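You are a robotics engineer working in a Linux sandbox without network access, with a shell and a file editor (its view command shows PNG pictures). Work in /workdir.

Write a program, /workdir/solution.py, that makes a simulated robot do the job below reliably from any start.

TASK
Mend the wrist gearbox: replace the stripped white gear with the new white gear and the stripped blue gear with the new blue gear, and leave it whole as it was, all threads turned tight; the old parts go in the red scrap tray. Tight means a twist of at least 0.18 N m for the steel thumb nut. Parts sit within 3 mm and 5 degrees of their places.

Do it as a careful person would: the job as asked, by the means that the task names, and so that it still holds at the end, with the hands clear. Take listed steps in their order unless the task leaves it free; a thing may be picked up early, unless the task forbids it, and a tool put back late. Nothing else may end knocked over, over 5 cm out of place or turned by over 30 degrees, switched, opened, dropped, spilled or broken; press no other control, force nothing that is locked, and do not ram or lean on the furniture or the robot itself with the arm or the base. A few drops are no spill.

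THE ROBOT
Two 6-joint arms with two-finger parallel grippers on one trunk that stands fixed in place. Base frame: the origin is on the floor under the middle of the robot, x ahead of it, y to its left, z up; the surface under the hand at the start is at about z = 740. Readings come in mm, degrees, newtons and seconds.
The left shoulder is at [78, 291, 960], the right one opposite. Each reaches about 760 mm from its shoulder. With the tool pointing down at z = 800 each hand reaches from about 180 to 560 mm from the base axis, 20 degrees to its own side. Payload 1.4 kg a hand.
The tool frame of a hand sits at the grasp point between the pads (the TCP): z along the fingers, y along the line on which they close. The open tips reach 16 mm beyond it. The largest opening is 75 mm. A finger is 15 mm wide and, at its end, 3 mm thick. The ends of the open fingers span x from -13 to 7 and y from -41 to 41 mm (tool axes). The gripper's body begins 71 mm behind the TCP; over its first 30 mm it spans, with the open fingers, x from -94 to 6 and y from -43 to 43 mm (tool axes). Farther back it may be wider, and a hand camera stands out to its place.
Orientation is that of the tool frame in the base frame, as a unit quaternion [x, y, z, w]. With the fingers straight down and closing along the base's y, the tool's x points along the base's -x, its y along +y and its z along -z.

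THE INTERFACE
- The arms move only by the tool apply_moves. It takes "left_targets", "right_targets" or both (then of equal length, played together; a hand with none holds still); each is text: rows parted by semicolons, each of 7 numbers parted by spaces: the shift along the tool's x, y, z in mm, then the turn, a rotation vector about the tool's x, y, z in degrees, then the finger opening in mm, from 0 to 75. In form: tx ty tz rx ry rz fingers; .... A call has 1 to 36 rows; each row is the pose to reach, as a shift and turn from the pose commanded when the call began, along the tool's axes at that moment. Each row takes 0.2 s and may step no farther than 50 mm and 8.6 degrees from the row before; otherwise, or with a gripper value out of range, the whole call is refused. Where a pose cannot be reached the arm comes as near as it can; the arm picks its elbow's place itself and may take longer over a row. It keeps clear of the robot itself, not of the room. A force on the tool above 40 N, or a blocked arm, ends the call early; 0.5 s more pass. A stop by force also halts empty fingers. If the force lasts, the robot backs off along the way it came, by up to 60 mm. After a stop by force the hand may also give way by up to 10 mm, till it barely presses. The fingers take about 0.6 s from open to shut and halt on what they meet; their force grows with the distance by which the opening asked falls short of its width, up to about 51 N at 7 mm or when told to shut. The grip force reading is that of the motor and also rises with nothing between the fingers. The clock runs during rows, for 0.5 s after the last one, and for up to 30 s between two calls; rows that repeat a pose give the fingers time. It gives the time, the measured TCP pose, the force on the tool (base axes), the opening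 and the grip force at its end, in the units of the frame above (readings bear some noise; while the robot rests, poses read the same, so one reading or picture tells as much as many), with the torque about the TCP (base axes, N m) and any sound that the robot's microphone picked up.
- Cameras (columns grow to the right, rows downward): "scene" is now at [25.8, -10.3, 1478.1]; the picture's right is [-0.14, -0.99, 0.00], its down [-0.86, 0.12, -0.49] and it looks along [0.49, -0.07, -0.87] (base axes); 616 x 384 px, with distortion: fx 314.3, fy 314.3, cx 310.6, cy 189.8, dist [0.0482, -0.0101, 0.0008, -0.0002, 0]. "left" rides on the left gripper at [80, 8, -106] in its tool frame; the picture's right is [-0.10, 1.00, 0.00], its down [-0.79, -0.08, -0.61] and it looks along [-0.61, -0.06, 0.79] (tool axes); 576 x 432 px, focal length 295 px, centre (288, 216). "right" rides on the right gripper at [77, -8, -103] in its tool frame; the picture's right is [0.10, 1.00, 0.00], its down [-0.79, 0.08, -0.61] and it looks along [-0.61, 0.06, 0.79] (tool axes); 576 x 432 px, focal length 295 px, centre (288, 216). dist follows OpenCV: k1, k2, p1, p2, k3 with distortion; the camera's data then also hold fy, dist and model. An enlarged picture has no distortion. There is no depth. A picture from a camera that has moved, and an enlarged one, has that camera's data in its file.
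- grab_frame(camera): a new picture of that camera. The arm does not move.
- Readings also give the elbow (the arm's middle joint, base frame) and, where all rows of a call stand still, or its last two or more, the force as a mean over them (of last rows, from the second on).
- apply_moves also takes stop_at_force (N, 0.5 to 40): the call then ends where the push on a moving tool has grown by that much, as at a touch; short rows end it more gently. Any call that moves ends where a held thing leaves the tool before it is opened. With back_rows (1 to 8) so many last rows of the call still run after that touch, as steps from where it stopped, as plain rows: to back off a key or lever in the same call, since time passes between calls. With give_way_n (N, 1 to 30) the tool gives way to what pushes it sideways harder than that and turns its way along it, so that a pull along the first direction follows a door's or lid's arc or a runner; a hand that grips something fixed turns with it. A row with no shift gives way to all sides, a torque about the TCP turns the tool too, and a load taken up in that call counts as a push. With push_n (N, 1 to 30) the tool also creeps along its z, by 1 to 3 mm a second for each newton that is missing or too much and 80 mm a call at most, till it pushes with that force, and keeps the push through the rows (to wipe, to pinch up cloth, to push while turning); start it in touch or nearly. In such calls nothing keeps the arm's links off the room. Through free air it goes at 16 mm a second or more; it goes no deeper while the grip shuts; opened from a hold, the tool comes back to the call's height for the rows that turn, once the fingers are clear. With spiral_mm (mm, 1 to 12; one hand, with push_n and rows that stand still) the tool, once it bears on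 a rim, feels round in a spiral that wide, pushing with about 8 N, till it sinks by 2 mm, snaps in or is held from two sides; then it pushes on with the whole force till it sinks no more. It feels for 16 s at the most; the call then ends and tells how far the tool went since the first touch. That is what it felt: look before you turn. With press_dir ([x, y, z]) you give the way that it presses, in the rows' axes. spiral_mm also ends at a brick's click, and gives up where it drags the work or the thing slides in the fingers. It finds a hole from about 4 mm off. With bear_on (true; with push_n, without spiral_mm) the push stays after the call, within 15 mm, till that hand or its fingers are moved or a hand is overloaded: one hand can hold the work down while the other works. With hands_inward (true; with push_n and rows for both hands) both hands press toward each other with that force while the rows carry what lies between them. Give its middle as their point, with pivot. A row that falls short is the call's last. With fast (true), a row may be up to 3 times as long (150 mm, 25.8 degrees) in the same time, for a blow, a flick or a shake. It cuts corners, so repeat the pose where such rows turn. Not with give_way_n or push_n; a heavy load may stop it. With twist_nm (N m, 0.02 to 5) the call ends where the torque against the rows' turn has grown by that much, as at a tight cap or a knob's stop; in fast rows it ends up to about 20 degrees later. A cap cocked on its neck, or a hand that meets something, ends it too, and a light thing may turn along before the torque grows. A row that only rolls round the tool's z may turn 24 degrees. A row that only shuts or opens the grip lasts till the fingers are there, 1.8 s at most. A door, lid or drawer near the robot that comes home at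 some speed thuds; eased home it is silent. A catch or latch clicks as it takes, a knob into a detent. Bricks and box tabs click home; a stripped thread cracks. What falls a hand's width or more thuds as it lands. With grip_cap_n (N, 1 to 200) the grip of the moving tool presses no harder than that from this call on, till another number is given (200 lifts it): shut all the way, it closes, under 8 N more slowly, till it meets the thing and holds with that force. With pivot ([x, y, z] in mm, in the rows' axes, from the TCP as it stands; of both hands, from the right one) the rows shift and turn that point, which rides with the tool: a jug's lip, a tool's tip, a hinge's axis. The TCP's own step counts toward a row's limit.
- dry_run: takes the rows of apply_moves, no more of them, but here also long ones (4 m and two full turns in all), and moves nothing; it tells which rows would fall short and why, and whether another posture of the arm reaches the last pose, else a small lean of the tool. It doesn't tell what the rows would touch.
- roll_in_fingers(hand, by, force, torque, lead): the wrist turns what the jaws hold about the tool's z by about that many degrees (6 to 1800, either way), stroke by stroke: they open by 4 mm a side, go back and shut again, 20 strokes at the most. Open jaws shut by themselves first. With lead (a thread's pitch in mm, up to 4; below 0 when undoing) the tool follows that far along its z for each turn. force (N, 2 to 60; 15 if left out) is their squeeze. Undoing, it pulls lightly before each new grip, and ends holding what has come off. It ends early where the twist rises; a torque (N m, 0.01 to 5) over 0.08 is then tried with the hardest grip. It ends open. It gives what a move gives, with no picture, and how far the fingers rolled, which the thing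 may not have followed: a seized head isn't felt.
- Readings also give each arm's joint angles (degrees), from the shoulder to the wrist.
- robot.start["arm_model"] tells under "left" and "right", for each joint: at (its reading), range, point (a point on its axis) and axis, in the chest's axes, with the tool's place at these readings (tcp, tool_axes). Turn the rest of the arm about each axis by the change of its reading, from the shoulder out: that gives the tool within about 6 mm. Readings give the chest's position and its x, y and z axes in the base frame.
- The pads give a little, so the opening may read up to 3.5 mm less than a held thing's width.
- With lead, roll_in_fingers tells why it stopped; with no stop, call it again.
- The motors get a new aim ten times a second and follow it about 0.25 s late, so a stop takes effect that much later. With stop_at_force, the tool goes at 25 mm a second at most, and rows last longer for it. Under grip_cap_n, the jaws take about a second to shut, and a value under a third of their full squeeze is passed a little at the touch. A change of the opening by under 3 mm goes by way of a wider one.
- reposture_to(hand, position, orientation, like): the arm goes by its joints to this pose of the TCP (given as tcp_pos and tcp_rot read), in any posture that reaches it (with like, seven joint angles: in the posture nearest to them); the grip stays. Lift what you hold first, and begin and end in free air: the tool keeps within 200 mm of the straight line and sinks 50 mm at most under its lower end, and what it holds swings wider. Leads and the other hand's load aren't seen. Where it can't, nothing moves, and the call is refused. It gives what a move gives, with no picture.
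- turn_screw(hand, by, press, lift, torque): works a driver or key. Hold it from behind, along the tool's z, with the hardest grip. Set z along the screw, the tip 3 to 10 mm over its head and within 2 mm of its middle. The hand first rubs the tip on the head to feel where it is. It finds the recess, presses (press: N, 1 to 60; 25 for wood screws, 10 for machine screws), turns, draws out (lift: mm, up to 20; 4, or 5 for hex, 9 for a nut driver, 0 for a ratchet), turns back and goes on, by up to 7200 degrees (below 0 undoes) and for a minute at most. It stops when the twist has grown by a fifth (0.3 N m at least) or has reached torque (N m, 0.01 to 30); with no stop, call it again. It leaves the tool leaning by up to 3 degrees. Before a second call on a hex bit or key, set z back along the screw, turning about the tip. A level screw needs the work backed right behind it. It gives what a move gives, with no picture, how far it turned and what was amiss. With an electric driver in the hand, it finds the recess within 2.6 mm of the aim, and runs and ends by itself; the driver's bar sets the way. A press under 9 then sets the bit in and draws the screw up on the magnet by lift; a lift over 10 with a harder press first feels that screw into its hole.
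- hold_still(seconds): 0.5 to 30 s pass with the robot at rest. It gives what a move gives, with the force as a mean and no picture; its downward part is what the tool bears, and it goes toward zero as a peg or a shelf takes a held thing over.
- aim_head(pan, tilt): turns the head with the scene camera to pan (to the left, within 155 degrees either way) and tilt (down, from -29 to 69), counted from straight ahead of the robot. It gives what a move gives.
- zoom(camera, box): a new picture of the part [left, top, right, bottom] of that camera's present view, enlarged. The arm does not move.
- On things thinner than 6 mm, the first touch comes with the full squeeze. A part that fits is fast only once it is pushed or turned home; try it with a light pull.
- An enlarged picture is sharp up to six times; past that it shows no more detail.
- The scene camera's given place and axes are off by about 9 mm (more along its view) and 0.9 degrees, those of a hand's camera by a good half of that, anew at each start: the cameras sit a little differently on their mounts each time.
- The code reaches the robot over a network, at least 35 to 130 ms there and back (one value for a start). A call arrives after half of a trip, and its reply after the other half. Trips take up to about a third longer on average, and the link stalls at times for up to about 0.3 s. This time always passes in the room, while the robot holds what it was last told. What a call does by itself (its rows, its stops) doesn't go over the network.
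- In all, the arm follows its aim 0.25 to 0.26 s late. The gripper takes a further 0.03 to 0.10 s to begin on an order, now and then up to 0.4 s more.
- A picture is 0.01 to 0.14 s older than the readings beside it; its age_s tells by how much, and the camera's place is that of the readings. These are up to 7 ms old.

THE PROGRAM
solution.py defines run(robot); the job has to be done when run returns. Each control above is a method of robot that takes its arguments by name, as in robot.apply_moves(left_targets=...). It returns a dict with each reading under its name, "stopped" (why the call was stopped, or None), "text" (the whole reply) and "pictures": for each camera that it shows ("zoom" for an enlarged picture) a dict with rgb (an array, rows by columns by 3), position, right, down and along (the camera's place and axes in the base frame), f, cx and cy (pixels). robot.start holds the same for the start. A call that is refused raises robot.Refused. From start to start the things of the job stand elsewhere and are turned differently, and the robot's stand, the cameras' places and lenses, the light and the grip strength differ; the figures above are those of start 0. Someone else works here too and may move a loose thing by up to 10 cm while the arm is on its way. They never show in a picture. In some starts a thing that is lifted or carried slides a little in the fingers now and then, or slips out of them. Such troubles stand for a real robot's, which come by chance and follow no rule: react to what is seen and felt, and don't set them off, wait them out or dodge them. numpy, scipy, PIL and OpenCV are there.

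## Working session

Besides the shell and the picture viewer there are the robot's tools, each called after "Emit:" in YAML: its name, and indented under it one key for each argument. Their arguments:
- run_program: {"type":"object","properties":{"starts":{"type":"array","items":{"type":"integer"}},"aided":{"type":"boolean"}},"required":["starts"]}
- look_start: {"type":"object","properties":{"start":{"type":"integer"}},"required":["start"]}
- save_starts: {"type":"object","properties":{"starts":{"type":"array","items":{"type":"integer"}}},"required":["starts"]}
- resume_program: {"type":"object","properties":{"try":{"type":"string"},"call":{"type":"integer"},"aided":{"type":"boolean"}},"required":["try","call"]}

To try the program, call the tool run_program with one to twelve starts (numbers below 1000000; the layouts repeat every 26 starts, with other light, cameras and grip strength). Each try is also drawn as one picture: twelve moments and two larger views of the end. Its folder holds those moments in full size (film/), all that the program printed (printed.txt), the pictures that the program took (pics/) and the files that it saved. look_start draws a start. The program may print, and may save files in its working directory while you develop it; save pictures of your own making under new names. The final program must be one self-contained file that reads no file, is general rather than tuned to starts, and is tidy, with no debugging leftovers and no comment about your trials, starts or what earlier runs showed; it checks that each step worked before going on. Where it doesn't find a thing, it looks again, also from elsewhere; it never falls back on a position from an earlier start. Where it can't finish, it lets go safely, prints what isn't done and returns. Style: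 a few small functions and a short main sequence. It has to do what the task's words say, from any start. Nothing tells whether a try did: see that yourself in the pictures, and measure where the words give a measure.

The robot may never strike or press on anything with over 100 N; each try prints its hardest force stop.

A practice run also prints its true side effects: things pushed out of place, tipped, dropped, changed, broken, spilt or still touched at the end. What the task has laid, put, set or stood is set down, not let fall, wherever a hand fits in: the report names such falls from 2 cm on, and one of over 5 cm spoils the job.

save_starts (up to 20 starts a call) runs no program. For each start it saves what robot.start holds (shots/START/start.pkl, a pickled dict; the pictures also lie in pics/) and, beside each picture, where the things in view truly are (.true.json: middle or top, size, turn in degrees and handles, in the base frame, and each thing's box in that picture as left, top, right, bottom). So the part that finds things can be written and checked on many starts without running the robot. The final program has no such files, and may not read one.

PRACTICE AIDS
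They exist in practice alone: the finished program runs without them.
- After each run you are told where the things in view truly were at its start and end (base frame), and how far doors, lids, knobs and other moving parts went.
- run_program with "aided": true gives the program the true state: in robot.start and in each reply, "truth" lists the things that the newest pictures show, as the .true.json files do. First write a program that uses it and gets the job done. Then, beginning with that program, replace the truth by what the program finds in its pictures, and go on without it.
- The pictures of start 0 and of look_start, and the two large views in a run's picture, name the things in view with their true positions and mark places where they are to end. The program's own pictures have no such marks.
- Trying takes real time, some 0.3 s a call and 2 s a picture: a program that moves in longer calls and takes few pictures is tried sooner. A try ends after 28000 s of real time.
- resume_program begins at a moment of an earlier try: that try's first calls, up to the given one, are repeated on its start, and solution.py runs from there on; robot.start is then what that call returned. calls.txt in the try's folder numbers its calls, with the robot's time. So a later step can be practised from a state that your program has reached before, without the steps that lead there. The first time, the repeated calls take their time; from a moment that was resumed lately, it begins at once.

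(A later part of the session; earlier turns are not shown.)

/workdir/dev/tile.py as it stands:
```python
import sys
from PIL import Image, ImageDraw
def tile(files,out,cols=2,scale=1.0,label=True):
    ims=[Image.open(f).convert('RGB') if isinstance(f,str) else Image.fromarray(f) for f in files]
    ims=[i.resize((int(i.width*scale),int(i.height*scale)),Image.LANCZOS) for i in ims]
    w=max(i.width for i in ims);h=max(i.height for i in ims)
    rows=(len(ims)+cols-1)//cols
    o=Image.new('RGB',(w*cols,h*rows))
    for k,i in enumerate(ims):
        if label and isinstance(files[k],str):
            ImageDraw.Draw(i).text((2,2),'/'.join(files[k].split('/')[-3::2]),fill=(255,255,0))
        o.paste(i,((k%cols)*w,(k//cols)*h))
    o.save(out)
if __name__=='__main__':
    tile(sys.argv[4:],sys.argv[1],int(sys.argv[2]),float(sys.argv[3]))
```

Emit:
run_program:
  starts: [523,550,578,606,634,661,691,720,748,776,803,830]
  aided: false

```text
start 523: the program ran to its end; ended at 888 s after 494 calls; force stops 0; side effects: none; picture: runs/034_start523/film.png
truly, at the start (base frame, mm): white gear middle [515.0, 283.0, 759.0], turned 161.0 degrees; blue gear middle [367.0, 131.0, 755.0], turned 6.0 degrees; brass gear middle [490.0, 18.0, 809.0], turned -90.0 degrees; bearing bar middle [490.0, 50.0, 824.0], turned -90.0 degrees; steel thumb nut middle [490.0, 138.0, 835.0], turned -90.0 degrees; steel thumb nut middle [490.0, -38.0, 835.0], turned -90.0 degrees; stripped white gear middle [490.0, 81.0, 800.0], turned -90.0 degrees; stripped blue gear middle [490.0, 50.0, 804.0], turned -90.0 degrees; red scrap tray top [490.0, -240.0, 744.0], turned -90.0 degrees; red scrap tray middle [490.0, -240.0, 754.0], turned -90.0 degrees
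truly, at the end (base frame, mm): white gear middle [490.0, 81.0, 800.0], turned 152.0 degrees; blue gear middle [490.0, 50.0, 804.0], turned 53.0 degrees; brass gear middle [490.0, 18.0, 809.0], turned -90.0 degrees; bearing bar middle [490.0, 50.0, 824.0], turned -90.0 degrees; steel thumb nut middle [490.0, 138.0, 835.0], turned 46.0 degrees; steel thumb nut middle [490.0, -38.0, 835.0], turned 14.0 degrees; stripped white gear middle [489.0, -284.0, 763.0], turned -113.0 degrees; stripped blue gear middle [489.0, -216.0, 759.0], turned -88.0 degrees; red scrap tray top [490.0, -240.0, 744.0], turned -90.0 degrees; red scrap tray middle [490.0, -240.0, 754.0], turned -90.0 degrees
The left thumb nut is down on the bar and tight: 0.58 N m read.
the right thumb nut is not where it was
The right thumb nut is down on the bar and tight: 0.48 N m read.
The gearbox is mended.

start 550: the program ran to its end; ended at 740 s after 448 calls; force stops 0; side effects: none; picture: runs/034_start550/film.png
truly, at the start (base frame, mm): white gear middle [345.0, 274.0, 759.0], turned -6.0 degrees; blue gear middle [386.0, -2.0, 755.0], turned 58.0 degrees; brass gear middle [490.0, -82.0, 809.0], turned -90.0 degrees; bearing bar middle [490.0, -50.0, 824.0], turned -90.0 degrees; steel thumb nut middle [490.0, 38.0, 835.0], turned -90.0 degrees; steel thumb nut middle [490.0, -138.0, 835.0], turned -90.0 degrees; stripped white gear middle [490.0, -19.0, 800.0], turned -90.0 degrees; stripped blue gear middle [490.0, -50.0, 804.0], turned -90.0 degrees; red scrap tray top [490.0, -340.0, 744.0], turned -90.0 degrees; red scrap tray middle [490.0, -340.0, 754.0], turned -90.0 degrees
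truly, at the end (base frame, mm): white gear middle [490.0, -19.0, 800.0], turned -80.0 degrees; blue gear middle [490.0, -50.0, 804.0], turned 41.0 degrees; brass gear middle [337.0, -33.0, 751.0], turned -42.0 degrees; bearing bar middle [300.0, -186.0, 744.0], turned -91.0 degrees; steel thumb nut middle [360.0, -62.0, 747.0], turned 66.0 degrees; steel thumb nut middle [311.0, -31.0, 748.0], turned 145.0 degrees; stripped white gear middle [489.0, -369.0, 763.0], turned -102.0 degrees; stripped blue gear middle [489.0, -313.0, 759.0], turned -107.0 degrees; red scrap tray top [490.0, -340.0, 744.0], turned -90.0 degrees; red scrap tray middle [490.0, -340.0, 754.0], turned -90.0 degrees
the brass gear slipped out of the fingers
the right arm was stopped: stopped in row 1 (right hand): the held thing left the tool; the commanded pose is now the measured one
the brass gear does not come to stand
the brass gear does not come to stand
the brass gear does not come to stand
the brass gear does not come to stand
the brass gear does not come to stand
the brass gear does not come to stand
the brass gear does not come to stand
the brass gear does not come to stand
the brass gear does not come to stand
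the brass gear does not come to stand
the brass gear does not come to stand
the brass gear does not come to stand
Stopped: the brass gear cannot be brought to the gearbox. Not done: fit the brass gear; fit the bearing bar; screw the left thumb nut on; screw the right thumb nut on.
the brass gear does not come to stand
the brass gear does not come to stand

start 578: the program ran to its end; ended at 909 s after 506 calls; force stops 0; side effects: none; picture: runs/034_start578/film.png
truly, at the start (base frame, mm): white gear middle [562.0, 266.0, 759.0], turned 156.0 degrees; blue gear middle [588.0, 353.0, 755.0], turned -68.0 degrees; brass gear middle [490.0, 18.0, 809.0], turned -90.0 degrees; bearing bar middle [490.0, 50.0, 824.0], turned -90.0 degrees; steel thumb nut middle [490.0, 138.0, 835.0], turned -90.0 degrees; steel thumb nut middle [490.0, -38.0, 835.0], turned -90.0 degrees; stripped white gear middle [490.0, 82.0, 800.0], turned -90.0 degrees; stripped blue gear middle [490.0, 50.0, 804.0], turned -90.0 degrees; red scrap tray middle [490.0, -240.0, 754.0], turned -90.0 degrees
truly, at the end (base frame, mm): white gear middle [490.0, 82.0, 800.0], turned 152.0 degrees; blue gear middle [490.0, 50.0, 804.0], turned -67.0 degrees; brass gear middle [490.0, 19.0, 809.0], turned -90.0 degrees; bearing bar middle [490.0, 49.0, 824.0], turned -90.0 degrees; steel thumb nut middle [490.0, 138.0, 835.0], turned 46.0 degrees; steel thumb nut middle [490.0, -38.0, 835.0], turned 25.0 degrees; stripped white gear middle [489.0, -272.0, 763.0], turned -98.0 degrees; stripped blue gear middle [493.0, -211.0, 759.0], turned -87.0 degrees; red scrap tray top [490.0, -240.0, 744.0], turned -90.0 degrees; red scrap tray middle [490.0, -240.0, 754.0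], turned -90.0 degrees
the fingers do not get down to the bearing bar
The left thumb nut is down on the bar and tight: 0.57 N m read.
The right thumb nut is down on the bar and tight: 0.51 N m read.
The gearbox is mended.

start 606: the program ran to its end; ended at 1002 s after 562 calls; force stops 0; side effects: none; picture: runs/034_start606/film.png
truly, at the start (base frame, mm): white gear middle [352.0, -94.0, 759.0], turned 135.0 degrees; blue gear middle [416.0, 302.0, 755.0], turned 67.0 degrees; brass gear middle [490.0, -132.0, 809.0], turned -90.0 degrees; bearing bar middle [490.0, -100.0, 824.0], turned -90.0 degrees; steel thumb nut middle [490.0, -12.0, 835.0], turned -90.0 degrees; steel thumb nut middle [490.0, -188.0, 835.0], turned -90.0 degrees; stripped white gear middle [490.0, -69.0, 800.0], turned -90.0 degrees; stripped blue gear middle [490.0, -100.0, 804.0], turned -90.0 degrees; red scrap tray top [490.0, -390.0, 744.0], turned -90.0 degrees; red scrap tray middle [490.0, -390.0, 754.0], turned -90.0 degrees; leaflet middle [718.0, -69.0, 873.0], turned -85.0 degrees
truly, at the end (base frame, mm): white gear middle [490.0, -69.0, 800.0], turned 103.0 degrees; blue gear middle [490.0, -100.0, 805.0], turned 58.0 degrees; brass gear middle [490.0, -132.0, 809.0], turned -86.0 degrees; bearing bar middle [490.0, -101.0, 824.0], turned -90.0 degrees; steel thumb nut middle [490.0, -12.0, 835.0], turned -18.0 degrees; steel thumb nut middle [490.0, -188.0, 835.0], turned 53.0 degrees; stripped white gear middle [491.0, -420.0, 763.0], turned -120.0 degrees; stripped blue gear middle [490.0, -359.0, 759.0], turned -107.0 degrees; red scrap tray top [490.0, -390.0, 744.0], turned -90.0 degrees; red scrap tray middle [490.0, -390.0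, 754.0], turned -90.0 degrees
the left thumb nut slipped out of the fingers
The left thumb nut is down on the bar and tight: 0.49 N m read.
The right thumb nut is down on the bar and tight: 0.48 N m read.
The gearbox is mended.

start 634: the program ran to its end; ended at 905 s after 508 calls; force stops 0; side effects: none; picture: runs/034_start634/film.png
truly, at the start (base frame, mm): white gear middle [578.0, 236.0, 759.0], turned 122.0 degrees; blue gear middle [484.0, 146.0, 755.0], turned -49.0 degrees; brass gear middle [490.0, -82.0, 809.0], turned -90.0 degrees; bearing bar middle [490.0, -50.0, 824.0], turned -90.0 degrees; steel thumb nut middle [490.0, 38.0, 835.0], turned -90.0 degrees; steel thumb nut middle [490.0, -138.0, 835.0], turned -90.0 degrees; stripped white gear middle [490.0, -19.0, 800.0], turned -90.0 degrees; stripped blue gear middle [490.0, -50.0, 804.0], turned -90.0 degrees; red scrap tray top [490.0, -340.0, 744.0], turned -90.0 degrees; red scrap tray middle [490.0, -340.0, 754.0], turned -90.0 degrees
truly, at the end (base frame, mm): white gear middle [490.0, -19.0, 800.0], turned 112.0 degrees; blue gear middle [490.0, -50.0, 804.0], turned -36.0 degrees; brass gear middle [490.0, -82.0, 809.0], turned -99.0 degrees; bearing bar middle [490.0, -51.0, 824.0], turned -90.0 degrees; steel thumb nut middle [490.0, 38.0, 835.0], turned -32.0 degrees; steel thumb nut middle [490.0, -138.0, 835.0], turned 30.0 degrees; stripped white gear middle [491.0, -373.0, 763.0], turned -104.0 degrees; stripped blue gear middle [488.0, -308.0, 759.0], turned -108.0 degrees; red scrap tray top [490.0, -340.0, 744.0], turned -90.0 degrees; red scrap tray middle [490.0, -340.0, 754.0], turned -90.0 degrees
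The left thumb nut is down on the bar and tight: 0.52 N m read.
The right thumb nut is down on the bar and tight: 0.51 N m read.
The gearbox is mended.

start 661: the program ran to its end; ended at 900 s after 495 calls; force stops 0; side effects: none; picture: runs/034_start661/film.png
truly, at the start (base frame, mm): white gear middle [381.0, 21.0, 759.0], turned -105.0 degrees; blue gear middle [416.0, 376.0, 755.0], turned -72.0 degrees; brass gear middle [490.0, 18.0, 809.0], turned -90.0 degrees; bearing bar middle [490.0, 50.0, 824.0], turned -90.0 degrees; steel thumb nut middle [490.0, 138.0, 835.0], turned -90.0 degrees; steel thumb nut middle [490.0, -38.0, 835.0], turned -90.0 degrees; stripped white gear middle [490.0, 81.0, 800.0], turned -90.0 degrees; stripped blue gear middle [490.0, 50.0, 804.0], turned -90.0 degrees; red scrap tray top [490.0, -240.0, 744.0], turned -90.0 degrees; red scrap tray middle [490.0, -240.0, 754.0], turned -90.0 degrees; leaflet middle [727.0, 140.0, 873.0], turned -107.0 degrees
truly, at the end (base frame, mm): white gear middle [490.0, 81.0, 800.0], turned -88.0 degrees; blue gear middle [490.0, 50.0, 804.0], turned -82.0 degrees; brass gear middle [490.0, 18.0, 809.0], turned -90.0 degrees; bearing bar middle [490.0, 49.0, 824.0], turned -90.0 degrees; steel thumb nut middle [490.0, 138.0, 835.0], turned 35.0 degrees; steel thumb nut middle [490.0, -38.0, 835.0], turned 120.0 degrees; stripped white gear middle [491.0, -271.0, 763.0], turned -111.0 degrees; stripped blue gear middle [489.0, -210.0, 759.0], turned -87.0 degrees; red scrap tray top [490.0, -240.0, 744.0], turned -90.0 degrees; red scrap tray middle [490.0, -240.0, 754.0], turned -90.0 degrees
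The left thumb nut is down on the bar and tight: 0.46 N m read.
The right thumb nut is down on the bar and tight: 0.53 N m read.
The gearbox is mended.

start 691: the program ran to its end; ended at 922 s after 520 calls; force stops 0; side effects: none; picture: runs/034_start691/film.png
truly, at the start (base frame, mm): white gear middle [409.0, 283.0, 759.0], turned 119.0 degrees; blue gear middle [516.0, 425.0, 755.0], turned -116.0 degrees; brass gear middle [490.0, 18.0, 809.0], turned -90.0 degrees; bearing bar middle [490.0, 50.0, 824.0], turned -90.0 degrees; steel thumb nut middle [490.0, 138.0, 835.0], turned -90.0 degrees; steel thumb nut middle [490.0, -38.0, 835.0], turned -90.0 degrees; stripped white gear middle [490.0, 82.0, 800.0], turned -90.0 degrees; stripped blue gear middle [490.0, 50.0, 804.0], turned -90.0 degrees; red scrap tray top [490.0, -240.0, 744.0], turned -90.0 degrees; red scrap tray middle [490.0, -240.0, 754.0], turned -90.0 degrees; leaflet middle [697.0, 86.0, 873.0], turned -84.0 degrees
truly, at the end (base frame, mm): white gear middle [490.0, 82.0, 800.0], turned 113.0 degrees; blue gear middle [490.0, 50.0, 804.0], turned -132.0 degrees; brass gear middle [490.0, 18.0, 809.0], turned -87.0 degrees; bearing bar middle [489.0, 49.0, 824.0], turned -90.0 degrees; steel thumb nut middle [490.0, 138.0, 835.0], turned 43.0 degrees; steel thumb nut middle [490.0, -38.0, 835.0], turned 56.0 degrees; stripped white gear middle [490.0, -271.0, 763.0], turned -112.0 degrees; stripped blue gear middle [491.0, -211.0, 759.0], turned -89.0 degrees; red scrap tray top [490.0, -240.0, 744.0], turned -90.0 degrees; red scrap tray middle [490.0, -240.0, 754.0], turned -90.0 degrees
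the new blue gear is not where it was
The left thumb nut is down on the bar and tight: 0.45 N m read.
The right thumb nut is down on the bar and tight: 0.45 N m read.
The gearbox is mended.

start 720: the program ran to its end; ended at 932 s after 506 calls; force stops 0; side effects: none; picture: runs/034_start720/film.png
truly, at the start (base frame, mm): white gear middle [452.0, 104.0, 759.0], turned 108.0 degrees; blue gear middle [575.0, 241.0, 755.0], turned -177.0 degrees; brass gear middle [490.0, -182.0, 809.0], turned -90.0 degrees; bearing bar middle [490.0, -150.0, 824.0], turned -90.0 degrees; steel thumb nut middle [490.0, -62.0, 835.0], turned -90.0 degrees; steel thumb nut middle [490.0, -238.0, 835.0], turned -90.0 degrees; stripped white gear middle [490.0, -119.0, 800.0], turned -90.0 degrees; stripped blue gear middle [490.0, -150.0, 804.0], turned -90.0 degrees; red scrap tray top [490.0, -440.0, 744.0], turned -90.0 degrees; red scrap tray middle [490.0, -440.0, 754.0], turned -90.0 degrees; leaflet middle [700.0, -188.0, 873.0], turned -80.0 degrees
truly, at the end (base frame, mm): white gear middle [490.0, -119.0, 800.0], turned 92.0 degrees; blue gear middle [490.0, -150.0, 804.0], turned 158.0 degrees; brass gear middle [490.0, -182.0, 809.0], turned -90.0 degrees; bearing bar middle [490.0, -151.0, 824.0], turned -90.0 degrees; steel thumb nut middle [490.0, -62.0, 835.0], turned 22.0 degrees; steel thumb nut middle [490.0, -238.0, 835.0], turned 42.0 degrees; stripped white gear middle [491.0, -472.0, 763.0], turned -121.0 degrees; stripped blue gear middle [489.0, -409.0, 759.0], turned -110.0 degrees; red scrap tray top [490.0, -440.0, 744.0], turned -90.0 degrees; red scrap tray middle [490.0, -440.0, 754.0], turned -90.0 degrees
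The left thumb nut is down on the bar and tight: 0.47 N m read.
The right thumb nut is down on the bar and tight: 0.49 N m read.
The gearbox is mended.

start 748: the program ran to its end; ended at 863 s after 470 calls; force stops 0; side effects: none; picture: runs/034_start748/film.png
truly, at the start (base frame, mm): white gear middle [428.0, 125.0, 759.0], turned 53.0 degrees; blue gear middle [348.0, -31.0, 755.0], turned -97.0 degrees; brass gear middle [490.0, -182.0, 809.0], turned -90.0 degrees; bearing bar middle [490.0, -150.0, 824.0], turned -90.0 degrees; steel thumb nut middle [490.0, -62.0, 835.0], turned -90.0 degrees; steel thumb nut middle [490.0, -238.0, 835.0], turned -90.0 degrees; stripped white gear middle [490.0, -119.0, 800.0], turned -90.0 degrees; stripped blue gear middle [490.0, -150.0, 804.0], turned -90.0 degrees; red scrap tray top [490.0, -440.0, 744.0], turned -90.0 degrees; red scrap tray middle [490.0, -440.0, 754.0], turned -90.0 degrees; leaflet middle [718.0, -149.0, 873.0], turned -97.0 degrees
truly, at the end (base frame, mm): white gear middle [490.0, -119.0, 800.0], turned 29.0 degrees; blue gear middle [490.0, -150.0, 804.0], turned -152.0 degrees; brass gear middle [490.0, -182.0, 809.0], turned -89.0 degrees; bearing bar middle [490.0, -150.0, 824.0], turned -90.0 degrees; steel thumb nut middle [490.0, -62.0, 835.0], turned 26.0 degrees; steel thumb nut middle [490.0, -238.0, 835.0], turned 33.0 degrees; stripped white gear middle [492.0, -471.0, 763.0], turned -120.0 degrees; stripped blue gear middle [489.0, -409.0, 759.0], turned -107.0 degrees; red scrap tray top [490.0, -440.0, 744.0], turned -90.0 degrees; red scrap tray middle [490.0, -440.0, 754.0], turned -90.0 degrees
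The left thumb nut is down on the bar and tight: 0.47 N m read.
The right thumb nut is down on the bar and tight: 0.48 N m read.
The gearbox is mended.

start 776: the program ran to its end; ended at 451 s after 177 calls; force stops 0; side effects: none; picture: runs/034_start776/film.png
truly, at the start (base frame, mm): white gear middle [583.0, 217.0, 759.0], turned 102.0 degrees; blue gear middle [574.0, 388.0, 755.0], turned -38.0 degrees; brass gear middle [490.0, 18.0, 809.0], turned -90.0 degrees; bearing bar middle [490.0, 50.0, 824.0], turned -90.0 degrees; steel thumb nut middle [490.0, 138.0, 835.0], turned -90.0 degrees; steel thumb nut middle [490.0, -38.0, 835.0], turned -90.0 degrees; stripped white gear middle [490.0, 82.0, 800.0], turned -90.0 degrees; stripped blue gear middle [490.0, 50.0, 804.0], turned -90.0 degrees; red scrap tray top [490.0, -240.0, 744.0], turned -90.0 degrees; red scrap tray middle [490.0, -240.0, 754.0], turned -90.0 degrees
truly, at the end (base frame, mm): white gear middle [583.0, 217.0, 759.0], turned 102.0 degrees; blue gear middle [574.0, 388.0, 755.0], turned -38.0 degrees; brass gear middle [665.0, -55.0, 754.0], turned -84.0 degrees; bearing bar middle [328.0, -95.0, 744.0], turned -89.0 degrees; steel thumb nut middle [384.0, 22.0, 747.0], turned 53.0 degrees; steel thumb nut middle [340.0, 58.0, 747.0], turned 112.0 degrees; stripped white gear middle [490.0, 82.0, 800.0], turned -89.0 degrees; stripped blue gear middle [490.0, 50.0, 804.0], turned -92.0 degrees; red scrap tray top [490.0, -240.0, 744.0], turned -90.0 degrees; red scrap tray middle [490.0, -240.0, 754.0], turned -90.0 degrees
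the brass gear slipped out of the fingers
the left arm was stopped: stopped in row 3 (left hand): the held thing left the tool; the commanded pose is now the measured one
Stopped: no hand can take the brass gear. Not done: take the brass gear off; scrap the stripped blue gear; scrap the stripped white gear; fit the new white gear; fit the new blue gear; fit the brass gear; fit the bearing bar; screw the left thumb nut on; screw the right thumb nut on.

start 803: the program ran to its end; ended at 1808 s after 1392 calls; force stops 0; side effects: none; picture: runs/034_start803/film.png
truly, at the start (base frame, mm): white gear middle [561.0, 195.0, 759.0], turned 28.0 degrees; blue gear middle [406.0, 109.0, 755.0], turned -82.0 degrees; brass gear middle [490.0, -82.0, 809.0], turned -90.0 degrees; bearing bar middle [490.0, -50.0, 824.0], turned -90.0 degrees; steel thumb nut middle [490.0, 38.0, 835.0], turned -90.0 degrees; steel thumb nut middle [490.0, -138.0, 835.0], turned -90.0 degrees; stripped white gear middle [490.0, -19.0, 800.0], turned -90.0 degrees; stripped blue gear middle [490.0, -50.0, 804.0], turned -90.0 degrees; red scrap tray top [490.0, -340.0, 744.0], turned -90.0 degrees; red scrap tray middle [490.0, -340.0, 754.0], turned -90.0 degrees
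truly, at the end (base frame, mm): white gear middle [490.0, -19.0, 800.0], turned 20.0 degrees; blue gear middle [490.0, -50.0, 804.0], turned -96.0 degrees; brass gear middle [490.0, -82.0, 809.0], turned -77.0 degrees; bearing bar middle [490.0, -51.0, 824.0], turned -90.0 degrees; steel thumb nut middle [490.0, 38.0, 837.0], turned -59.0 degrees; steel thumb nut middle [371.0, -20.0, 747.0], turned 119.0 degrees; stripped white gear middle [489.0, -369.0, 763.0], turned -119.0 degrees; stripped blue gear middle [489.0, -310.0, 759.0], turned -108.0 degrees; red scrap tray top [490.0, -340.0, 744.0], turned -90.0 degrees; red scrap tray middle [490.0, -340.0, 754.0], turned -90.0 degrees
the fingers missed the left thumb nut
the left thumb nut does not find its pin
the left thumb nut does not find its pin
the left thumb nut does not find its pin
the left thumb nut does not find its pin
the left thumb nut does not find its pin
the left thumb nut does not find its pin
the left thumb nut does not find its pin
the left thumb nut does not find its pin
the left thumb nut does not find its pin
the left thumb nut does not find its pin
the left thumb nut does not find its pin
the left thumb nut does not find its pin
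the left thumb nut does not find its pin
the left thumb nut does not find its pin
Stopped: the left thumb nut cannot be brought to the gearbox. Not done: screw the left thumb nut on; screw the right thumb nut on.

start 830: the program ran to its end; ended at 904 s after 501 calls; force stops 0; side effects: none; picture: runs/034_start830/film.png
truly, at the start (base frame, mm): white gear middle [502.0, 131.0, 759.0], turned -155.0 degrees; blue gear middle [619.0, 343.0, 755.0], turned -173.0 degrees; brass gear middle [490.0, -82.0, 809.0], turned -90.0 degrees; bearing bar middle [490.0, -50.0, 824.0], turned -90.0 degrees; steel thumb nut middle [490.0, 38.0, 835.0], turned -90.0 degrees; steel thumb nut middle [490.0, -138.0, 835.0], turned -90.0 degrees; stripped white gear middle [490.0, -19.0, 800.0], turned -90.0 degrees; stripped blue gear middle [490.0, -50.0, 804.0], turned -90.0 degrees; red scrap tray top [490.0, -340.0, 744.0], turned -90.0 degrees; red scrap tray middle [490.0, -340.0, 754.0], turned -90.0 degrees; leaflet middle [699.0, -64.0, 873.0], turned -91.0 degrees
truly, at the end (base frame, mm): white gear middle [490.0, -19.0, 800.0], turned -163.0 degrees; blue gear middle [490.0, -50.0, 804.0], turned 178.0 degrees; brass gear middle [490.0, -82.0, 809.0], turned -90.0 degrees; bearing bar middle [490.0, -50.0, 824.0], turned -90.0 degrees; steel thumb nut middle [490.0, 38.0, 835.0], turned 57.0 degrees; steel thumb nut middle [490.0, -138.0, 835.0], turned 61.0 degrees; stripped white gear middle [490.0, -370.0, 763.0], turned -101.0 degrees; stripped blue gear middle [490.0, -311.0, 759.0], turned -106.0 degrees; red scrap tray top [490.0, -340.0, 744.0], turned -90.0 degrees; red scrap tray middle [490.0, -340.0, 754.0], turned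 -90.0 degrees
The left thumb nut is down on the bar and tight: 0.47 N m read.
The right thumb nut is down on the bar and tight: 0.46 N m read.
The gearbox is mended.
```

View /workdir/runs/034_start803/film.png

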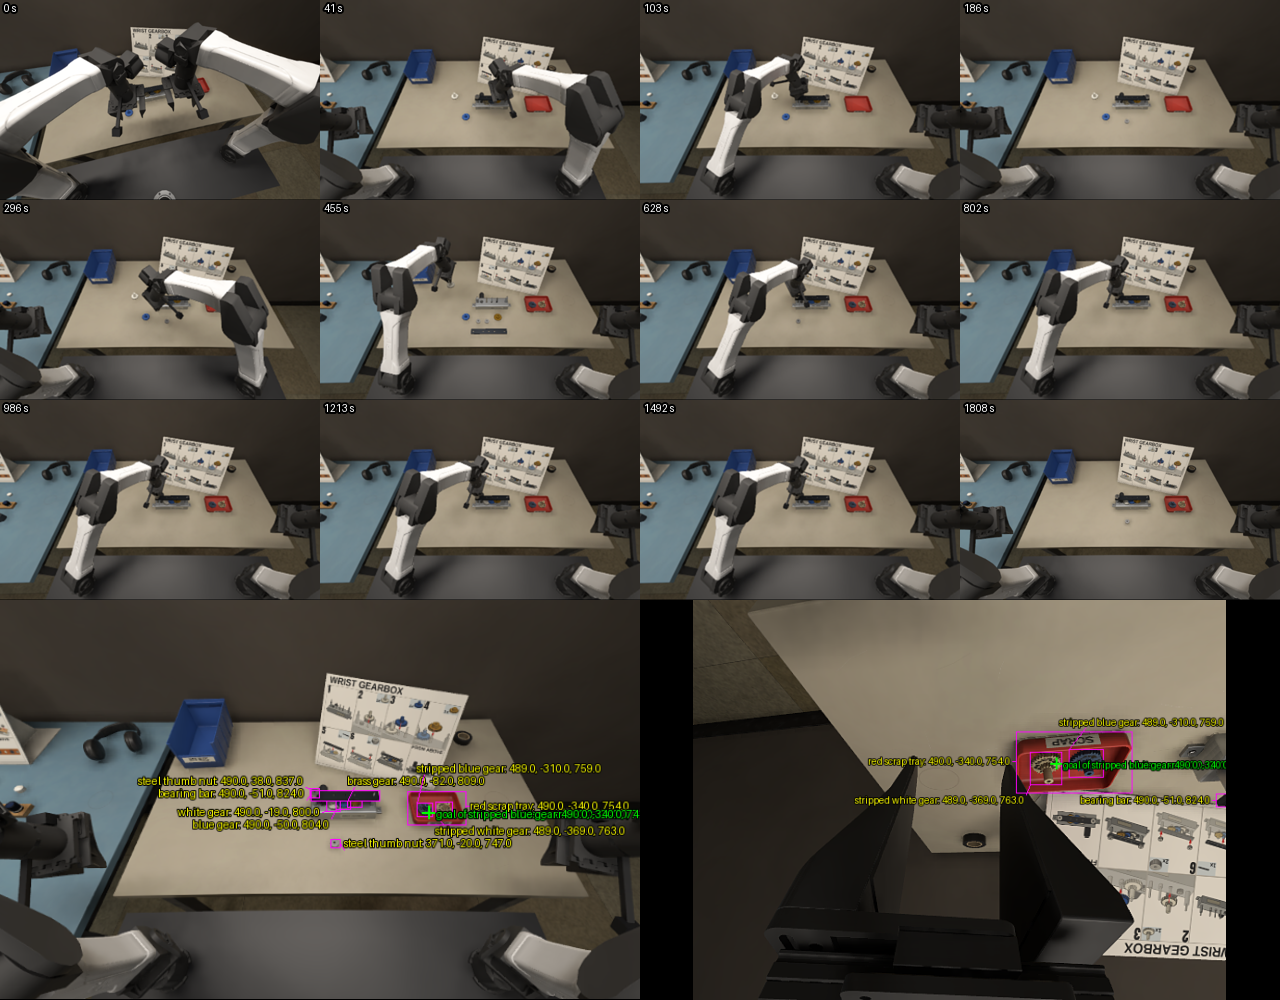

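```bash
cd /workdir; ls runs/034_start803/pics | wc -l; ls runs/034_start803/pics | grep png | sed -n '60,130p' | tr '\n' ' '; echo; head -3 runs/034_start803/calls.txt; grep -n "zoom\|grab" runs/034_start803/calls.txt | awk '{print $1,$2,$4}' | sed 's/^[0-9]*://' | sed -n '55,100p' | tr '\n' ';'
```

```text
258
193_zoom.png 198_zoom.png 205_right.png 206_zoom.png 214_zoom.png 220_zoom.png 225_zoom.png 232_right.png 233_zoom.png 241_zoom.png 246_zoom.png 252_zoom.png 259_zoom.png 270_zoom.png 271_left.png 272_zoom.png 283_zoom.png 290_zoom.png 299_zoom.png 300_right.png 301_zoom.png 311_zoom.png 317_zoom.png 326_zoom.png 327_right.png 328_zoom.png 342_zoom.png 348_zoom.png 358_zoom.png 359_right.png 360_zoom.png 372_zoom.png 378_zoom.png 388_zoom.png 389_left.png 390_zoom.png 402_zoom.png 407_left.png 408_zoom.png 438_scene.png 439_zoom.png 440_zoom.png 441_zoom.png 442_zoom.png 443_zoom.png 447_zoom.png 456_zoom.png 457_left.png 458_zoom.png 527_zoom.png 528_left.png 529_zoom.png 598_zoom.png 599_left.png 600_zoom.png 670_zoom.png 671_left.png 672_zoom.png 746_zoom.png 747_left.png 748_zoom.png 815_zoom.png 816_left.png 817_zoom.png 891_zoom.png 892_left.png 893_zoom.png 961_zoom.png 962_left.png 963_zoom.png 
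1 0.8 s reposture_to
2 4.5 s apply_moves
3 5.3 s reposture_to
259 499.6 zoom;260 499.9 grab_frame;261 500.1 zoom;270 512.1 zoom;276 519.8 zoom;285 531.2 zoom;286 531.5 grab_frame;287 531.6 zoom;300 548.1 zoom;306 555.8 zoom;315 567.0 zoom;316 567.3 grab_frame;317 567.5 zoom;329 582.2 zoom;335 593.6 zoom;344 604.8 zoom;345 605.1 grab_frame;346 605.2 zoom;358 618.1 zoom;363 623.6 grab_frame;364 623.7 zoom;391 722.7 grab_frame;392 722.8 zoom;393 723.0 zoom;394 723.1 zoom;395 723.9 zoom;396 733.1 zoom;400 746.9 zoom;409 758.8 zoom;410 759.1 grab_frame;411 759.2 zoom;478 831.4 zoom;479 831.8 grab_frame;480 831.9 zoom;547 905.0 zoom;548 905.4 grab_frame;549 905.5 zoom;618 980.2 zoom;619 980.4 grab_frame;620 980.6 zoom;692 1058.9 zoom;693 1059.1 grab_frame;694 1059.3 zoom;760 1130.2 zoom;761 1130.5 grab_frame;762 1130.6 zoom;
```

```bash
cd /workdir; P=runs/034_start803/pics; python3 dev/tile.py /tmp/a.png 3 0.8 $P/402_zoom.png $P/408_zoom.png $P/441_zoom.png $P/442_zoom.png $P/447_zoom.png $P/456_zoom.png; sed -n 345,412p runs/034_start803/calls.txt | awk '{printf "%s %s %s; ",$1,$2,substr($4,1,4)}'
```

```text
345 605.1 grab; 346 605.2 zoom; 347 606.6 appl; 348 607.6 appl; 349 608.6 appl; 350 609.7 appl; 351 610.7 appl; 352 611.7 appl; 353 612.7 appl; 354 614.4 appl; 355 615.4 appl; 356 616.8 appl; 357 618.0 hold; 358 618.1 zoom; 359 620.3 appl; 360 621.3 appl; 361 622.4 appl; 362 623.5 hold; 363 623.6 grab; 364 623.7 zoom; 365 626.3 appl; 366 627.7 appl; 367 628.8 appl; 368 629.8 appl; 369 634.6 appl; 370 639.5 appl; 371 644.4 appl; 372 649.4 appl; 373 654.2 appl; 374 659.1 appl; 375 663.8 appl; 376 669.1 appl; 377 674.6 appl; 378 679.5 appl; 379 684.4 appl; 380 689.2 appl; 381 694.1 appl; 382 699.5 appl; 383 704.4 appl; 384 709.1 appl; 385 714.0 appl; 386 715.0 appl; 387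 716.2 appl; 388 717.2 appl; 389 721.5 appl; 390 722.6 aim_; 391 722.7 grab; 392 722.8 zoom; 393 723.0 zoom; 394 723.1 zoom; 395 723.9 zoom; 396 733.1 zoom; 397 744.0 appl; 398 745.6 appl; 399 746.8 hold; 400 746.9 zoom; 401 748.5 appl; 402 750.7 appl; 403 751.7 appl; 404 753.4 appl; 405 755.0 appl; 406 756.5 appl; 407 757.6 appl; 408 758.7 hold; 409 758.8 zoom; 410 759.1 grab; 411 759.2 zoom; 412 760.5 appl; 
```

View /tmp/a.png

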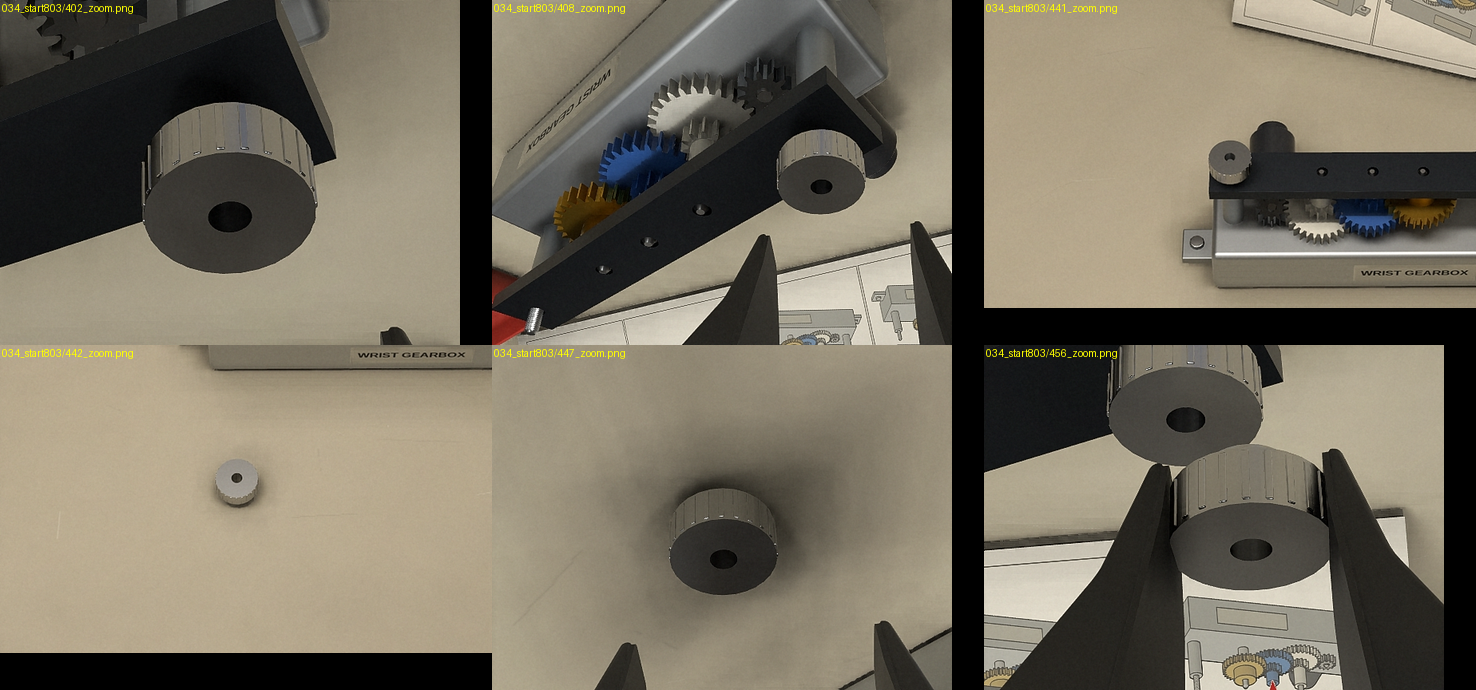

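View /workdir/runs/034_start550/film.png

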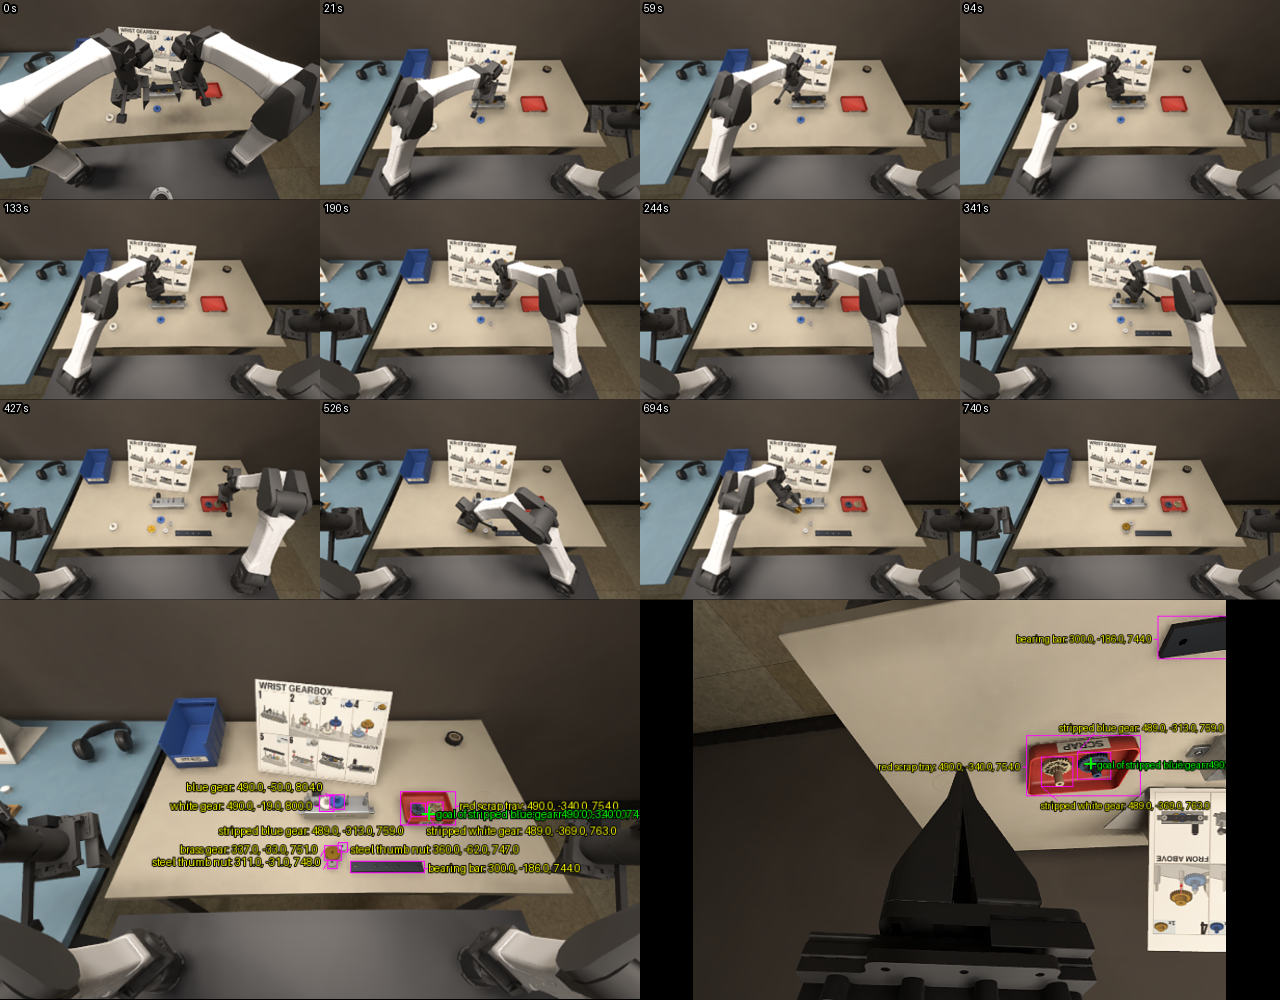

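```bash
cd /workdir; ls runs/034_start550/pics | grep png | sed -n '72,110p' | tr '\n' ' '; echo;  ls runs/034_start776/pics | grep png | tail -22 | tr '\n' ' '; echo; tail -32 runs/034_start776/calls.txt | awk '{printf "%s %s %s; ",$1,$2,substr($4,1,4)}'; echo; sed -n 285,350p runs/034_start550/calls.txt | awk '{printf "%s %s %s; ",$1,$2,substr($4,1,4)}'
```

```text
388_zoom.png 397_zoom.png 407_zoom.png 416_zoom.png 425_zoom.png 435_zoom.png 444_zoom.png 453_zoom.png 464_zoom.png 473_zoom.png 483_zoom.png 
160_zoom.png 169_zoom.png 176_zoom.png 183_left.png 184_zoom.png 193_scene.png 194_zoom.png 195_zoom.png 196_zoom.png 197_zoom.png 198_zoom.png 199_zoom.png 201_zoom.png 202_zoom.png 203_zoom.png 205_zoom.png 206_zoom.png 207_zoom.png 208_zoom.png 210_zoom.png 211_zoom.png 212_zoom.png 
146 334.1 appl; 147 334.9 repo; 148 336.5 appl; 149 337.6 appl; 150 338.7 hold; 151 338.8 grab; 152 338.9 zoom; 153 342.4 appl; 154 343.4 appl; 155 345.6 appl; 156 346.8 appl; 157 347.9 appl; 158 348.7 repo; 159 352.9 appl; 160 353.9 aim_; 161 354.1 grab; 162 354.2 zoom; 163 354.3 zoom; 164 354.5 zoom; 165 355.5 zoom; 166 368.4 zoom; 167 377.1 zoom; 168 384.7 zoom; 169 392.2 zoom; 170 403.4 zoom; 171 408.6 zoom; 172 415.7 zoom; 173 419.8 zoom; 174 427.9 zoom; 175 435.4 zoom; 176 443.8 zoom; 177 451.2 zoom; 
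285 515.7 appl; 286 516.5 repo; 287 518.5 appl; 288 520.0 appl; 289 521.1 hold; 290 521.1 zoom; 291 522.4 appl; 292 524.6 appl; 293 525.5 appl; 294 526.3 appl; 295 528.0 appl; 296 528.7 appl; 297 529.5 repo; 298 533.9 appl; 299 534.9 aim_; 300 535.0 grab; 301 535.0 zoom; 302 535.1 zoom; 303 535.2 zoom; 304 536.1 zoom; 305 542.5 zoom; 306 551.1 appl; 307 552.7 appl; 308 553.8 hold; 309 553.8 zoom; 310 555.5 appl; 311 557.6 appl; 312 559.1 appl; 313 562.9 appl; 314 564.3 appl; 315 568.6 appl; 316 570.0 appl; 317 571.0 hold; 318 571.1 zoom; 319 574.2 appl; 320 575.5 appl; 321 577.0 appl; 322 578.9 appl; 323 579.7 repo; 324 580.6 appl; 325 582.0 appl; 326 583.1 hold; 327 583.1 zoom; 328 585.9 appl; 329 587.0 appl; 330 588.5 appl; 331 590.3 appl; 332 591.1 repo; 333 592.1 appl; 334 593.5 appl; 335 594.5 hold; 336 594.6 zoom; 337 597.2 appl; 338 598.6 appl; 339 600.2 appl; 340 602.2 appl; 341 603.0 repo; 342 603.7 appl; 343 605.1 appl; 344 606.2 hold; 345 606.2 zoom; 346 608.8 appl; 347 610.4 appl; 348 612.1 appl; 349 614.2 appl; 350 615.0 repo; 
```

```bash
cd /workdir; P=runs/034_start550/pics; ls $P | grep png | sed -n '56,72p' | tr '\n' ' '; F=$(ls $P/*.png | sed -n '62,70p'); python3 dev/tile.py /tmp/a.png 3 0.75 $F; P=runs/034_start776/pics; python3 dev/tile.py /tmp/b.png 3 0.75 $P/193_scene.png $P/194_zoom.png $P/197_zoom.png $P/198_zoom.png $P/211_zoom.png $P/212_zoom.png
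```

```text
300_zoom.png 309_zoom.png 310_right.png 311_zoom.png 324_zoom.png 330_zoom.png 341_scene.png 342_zoom.png 343_zoom.png 344_zoom.png 345_zoom.png 346_zoom.png 350_zoom.png 360_zoom.png 369_zoom.png 379_zoom.png 388_zoom.png 
```

View /tmp/a.png

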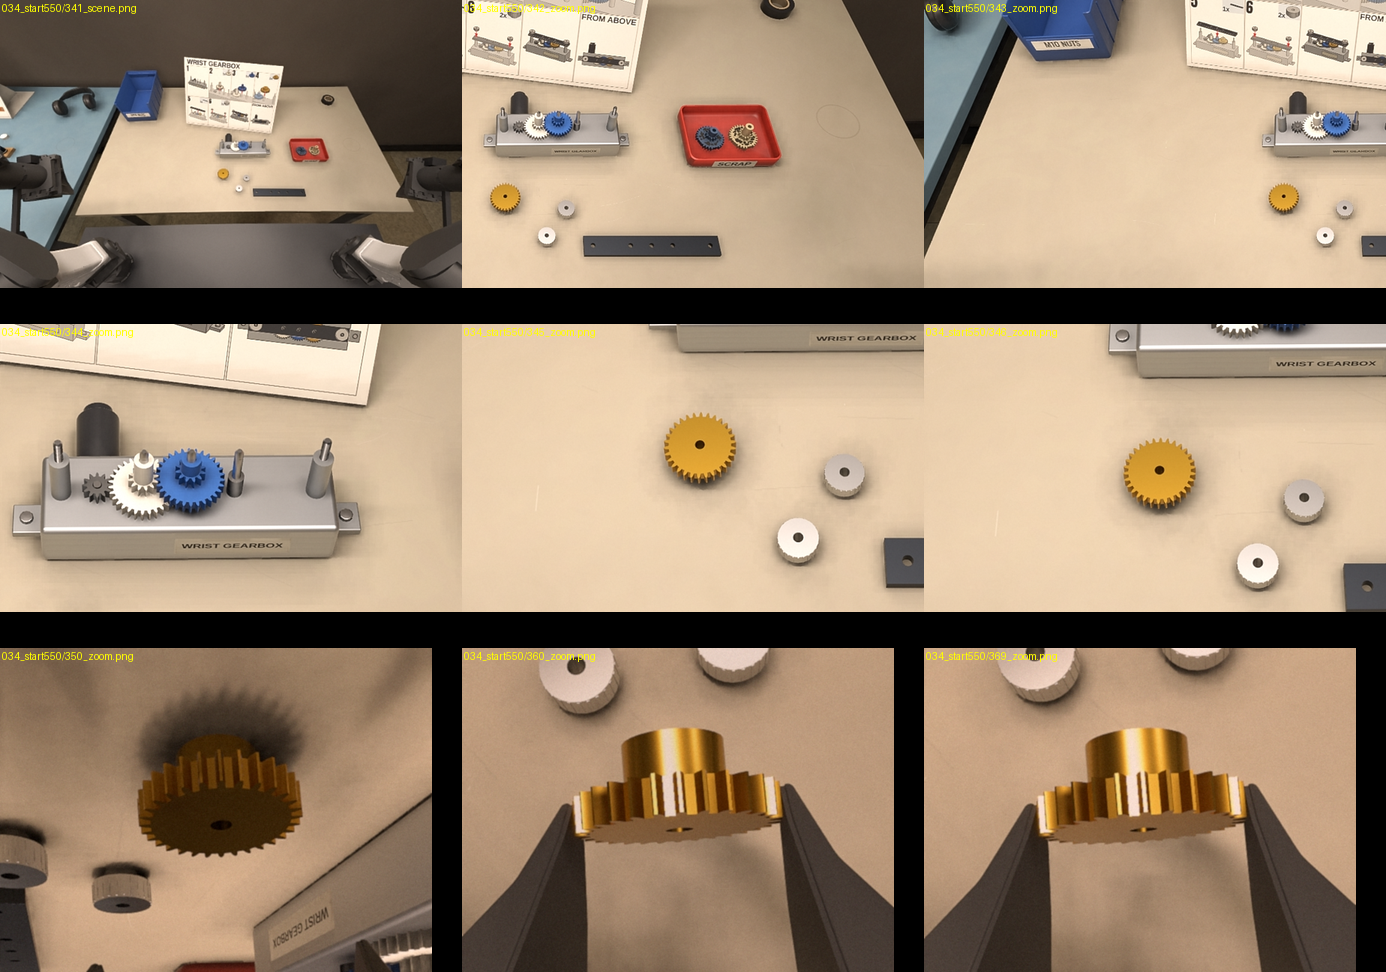

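View /tmp/b.png

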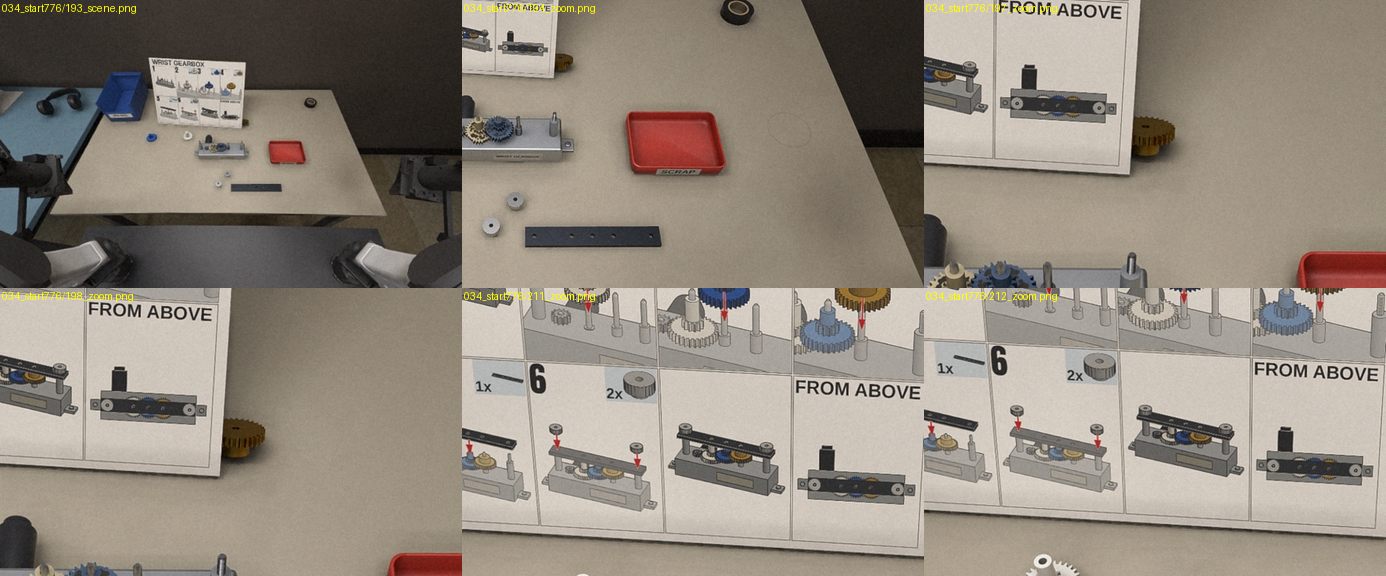

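Emit:
save_starts:
  starts: [550,776,803]

```text
shots/550: start.pkl, pics/000_scene.true.json, pics/000_right.true.json, pics/000_left.true.json
shots/776: start.pkl, pics/000_scene.true.json, pics/000_right.true.json, pics/000_left.true.json
shots/803: start.pkl, pics/000_scene.true.json, pics/000_right.true.json, pics/000_left.true.json
```

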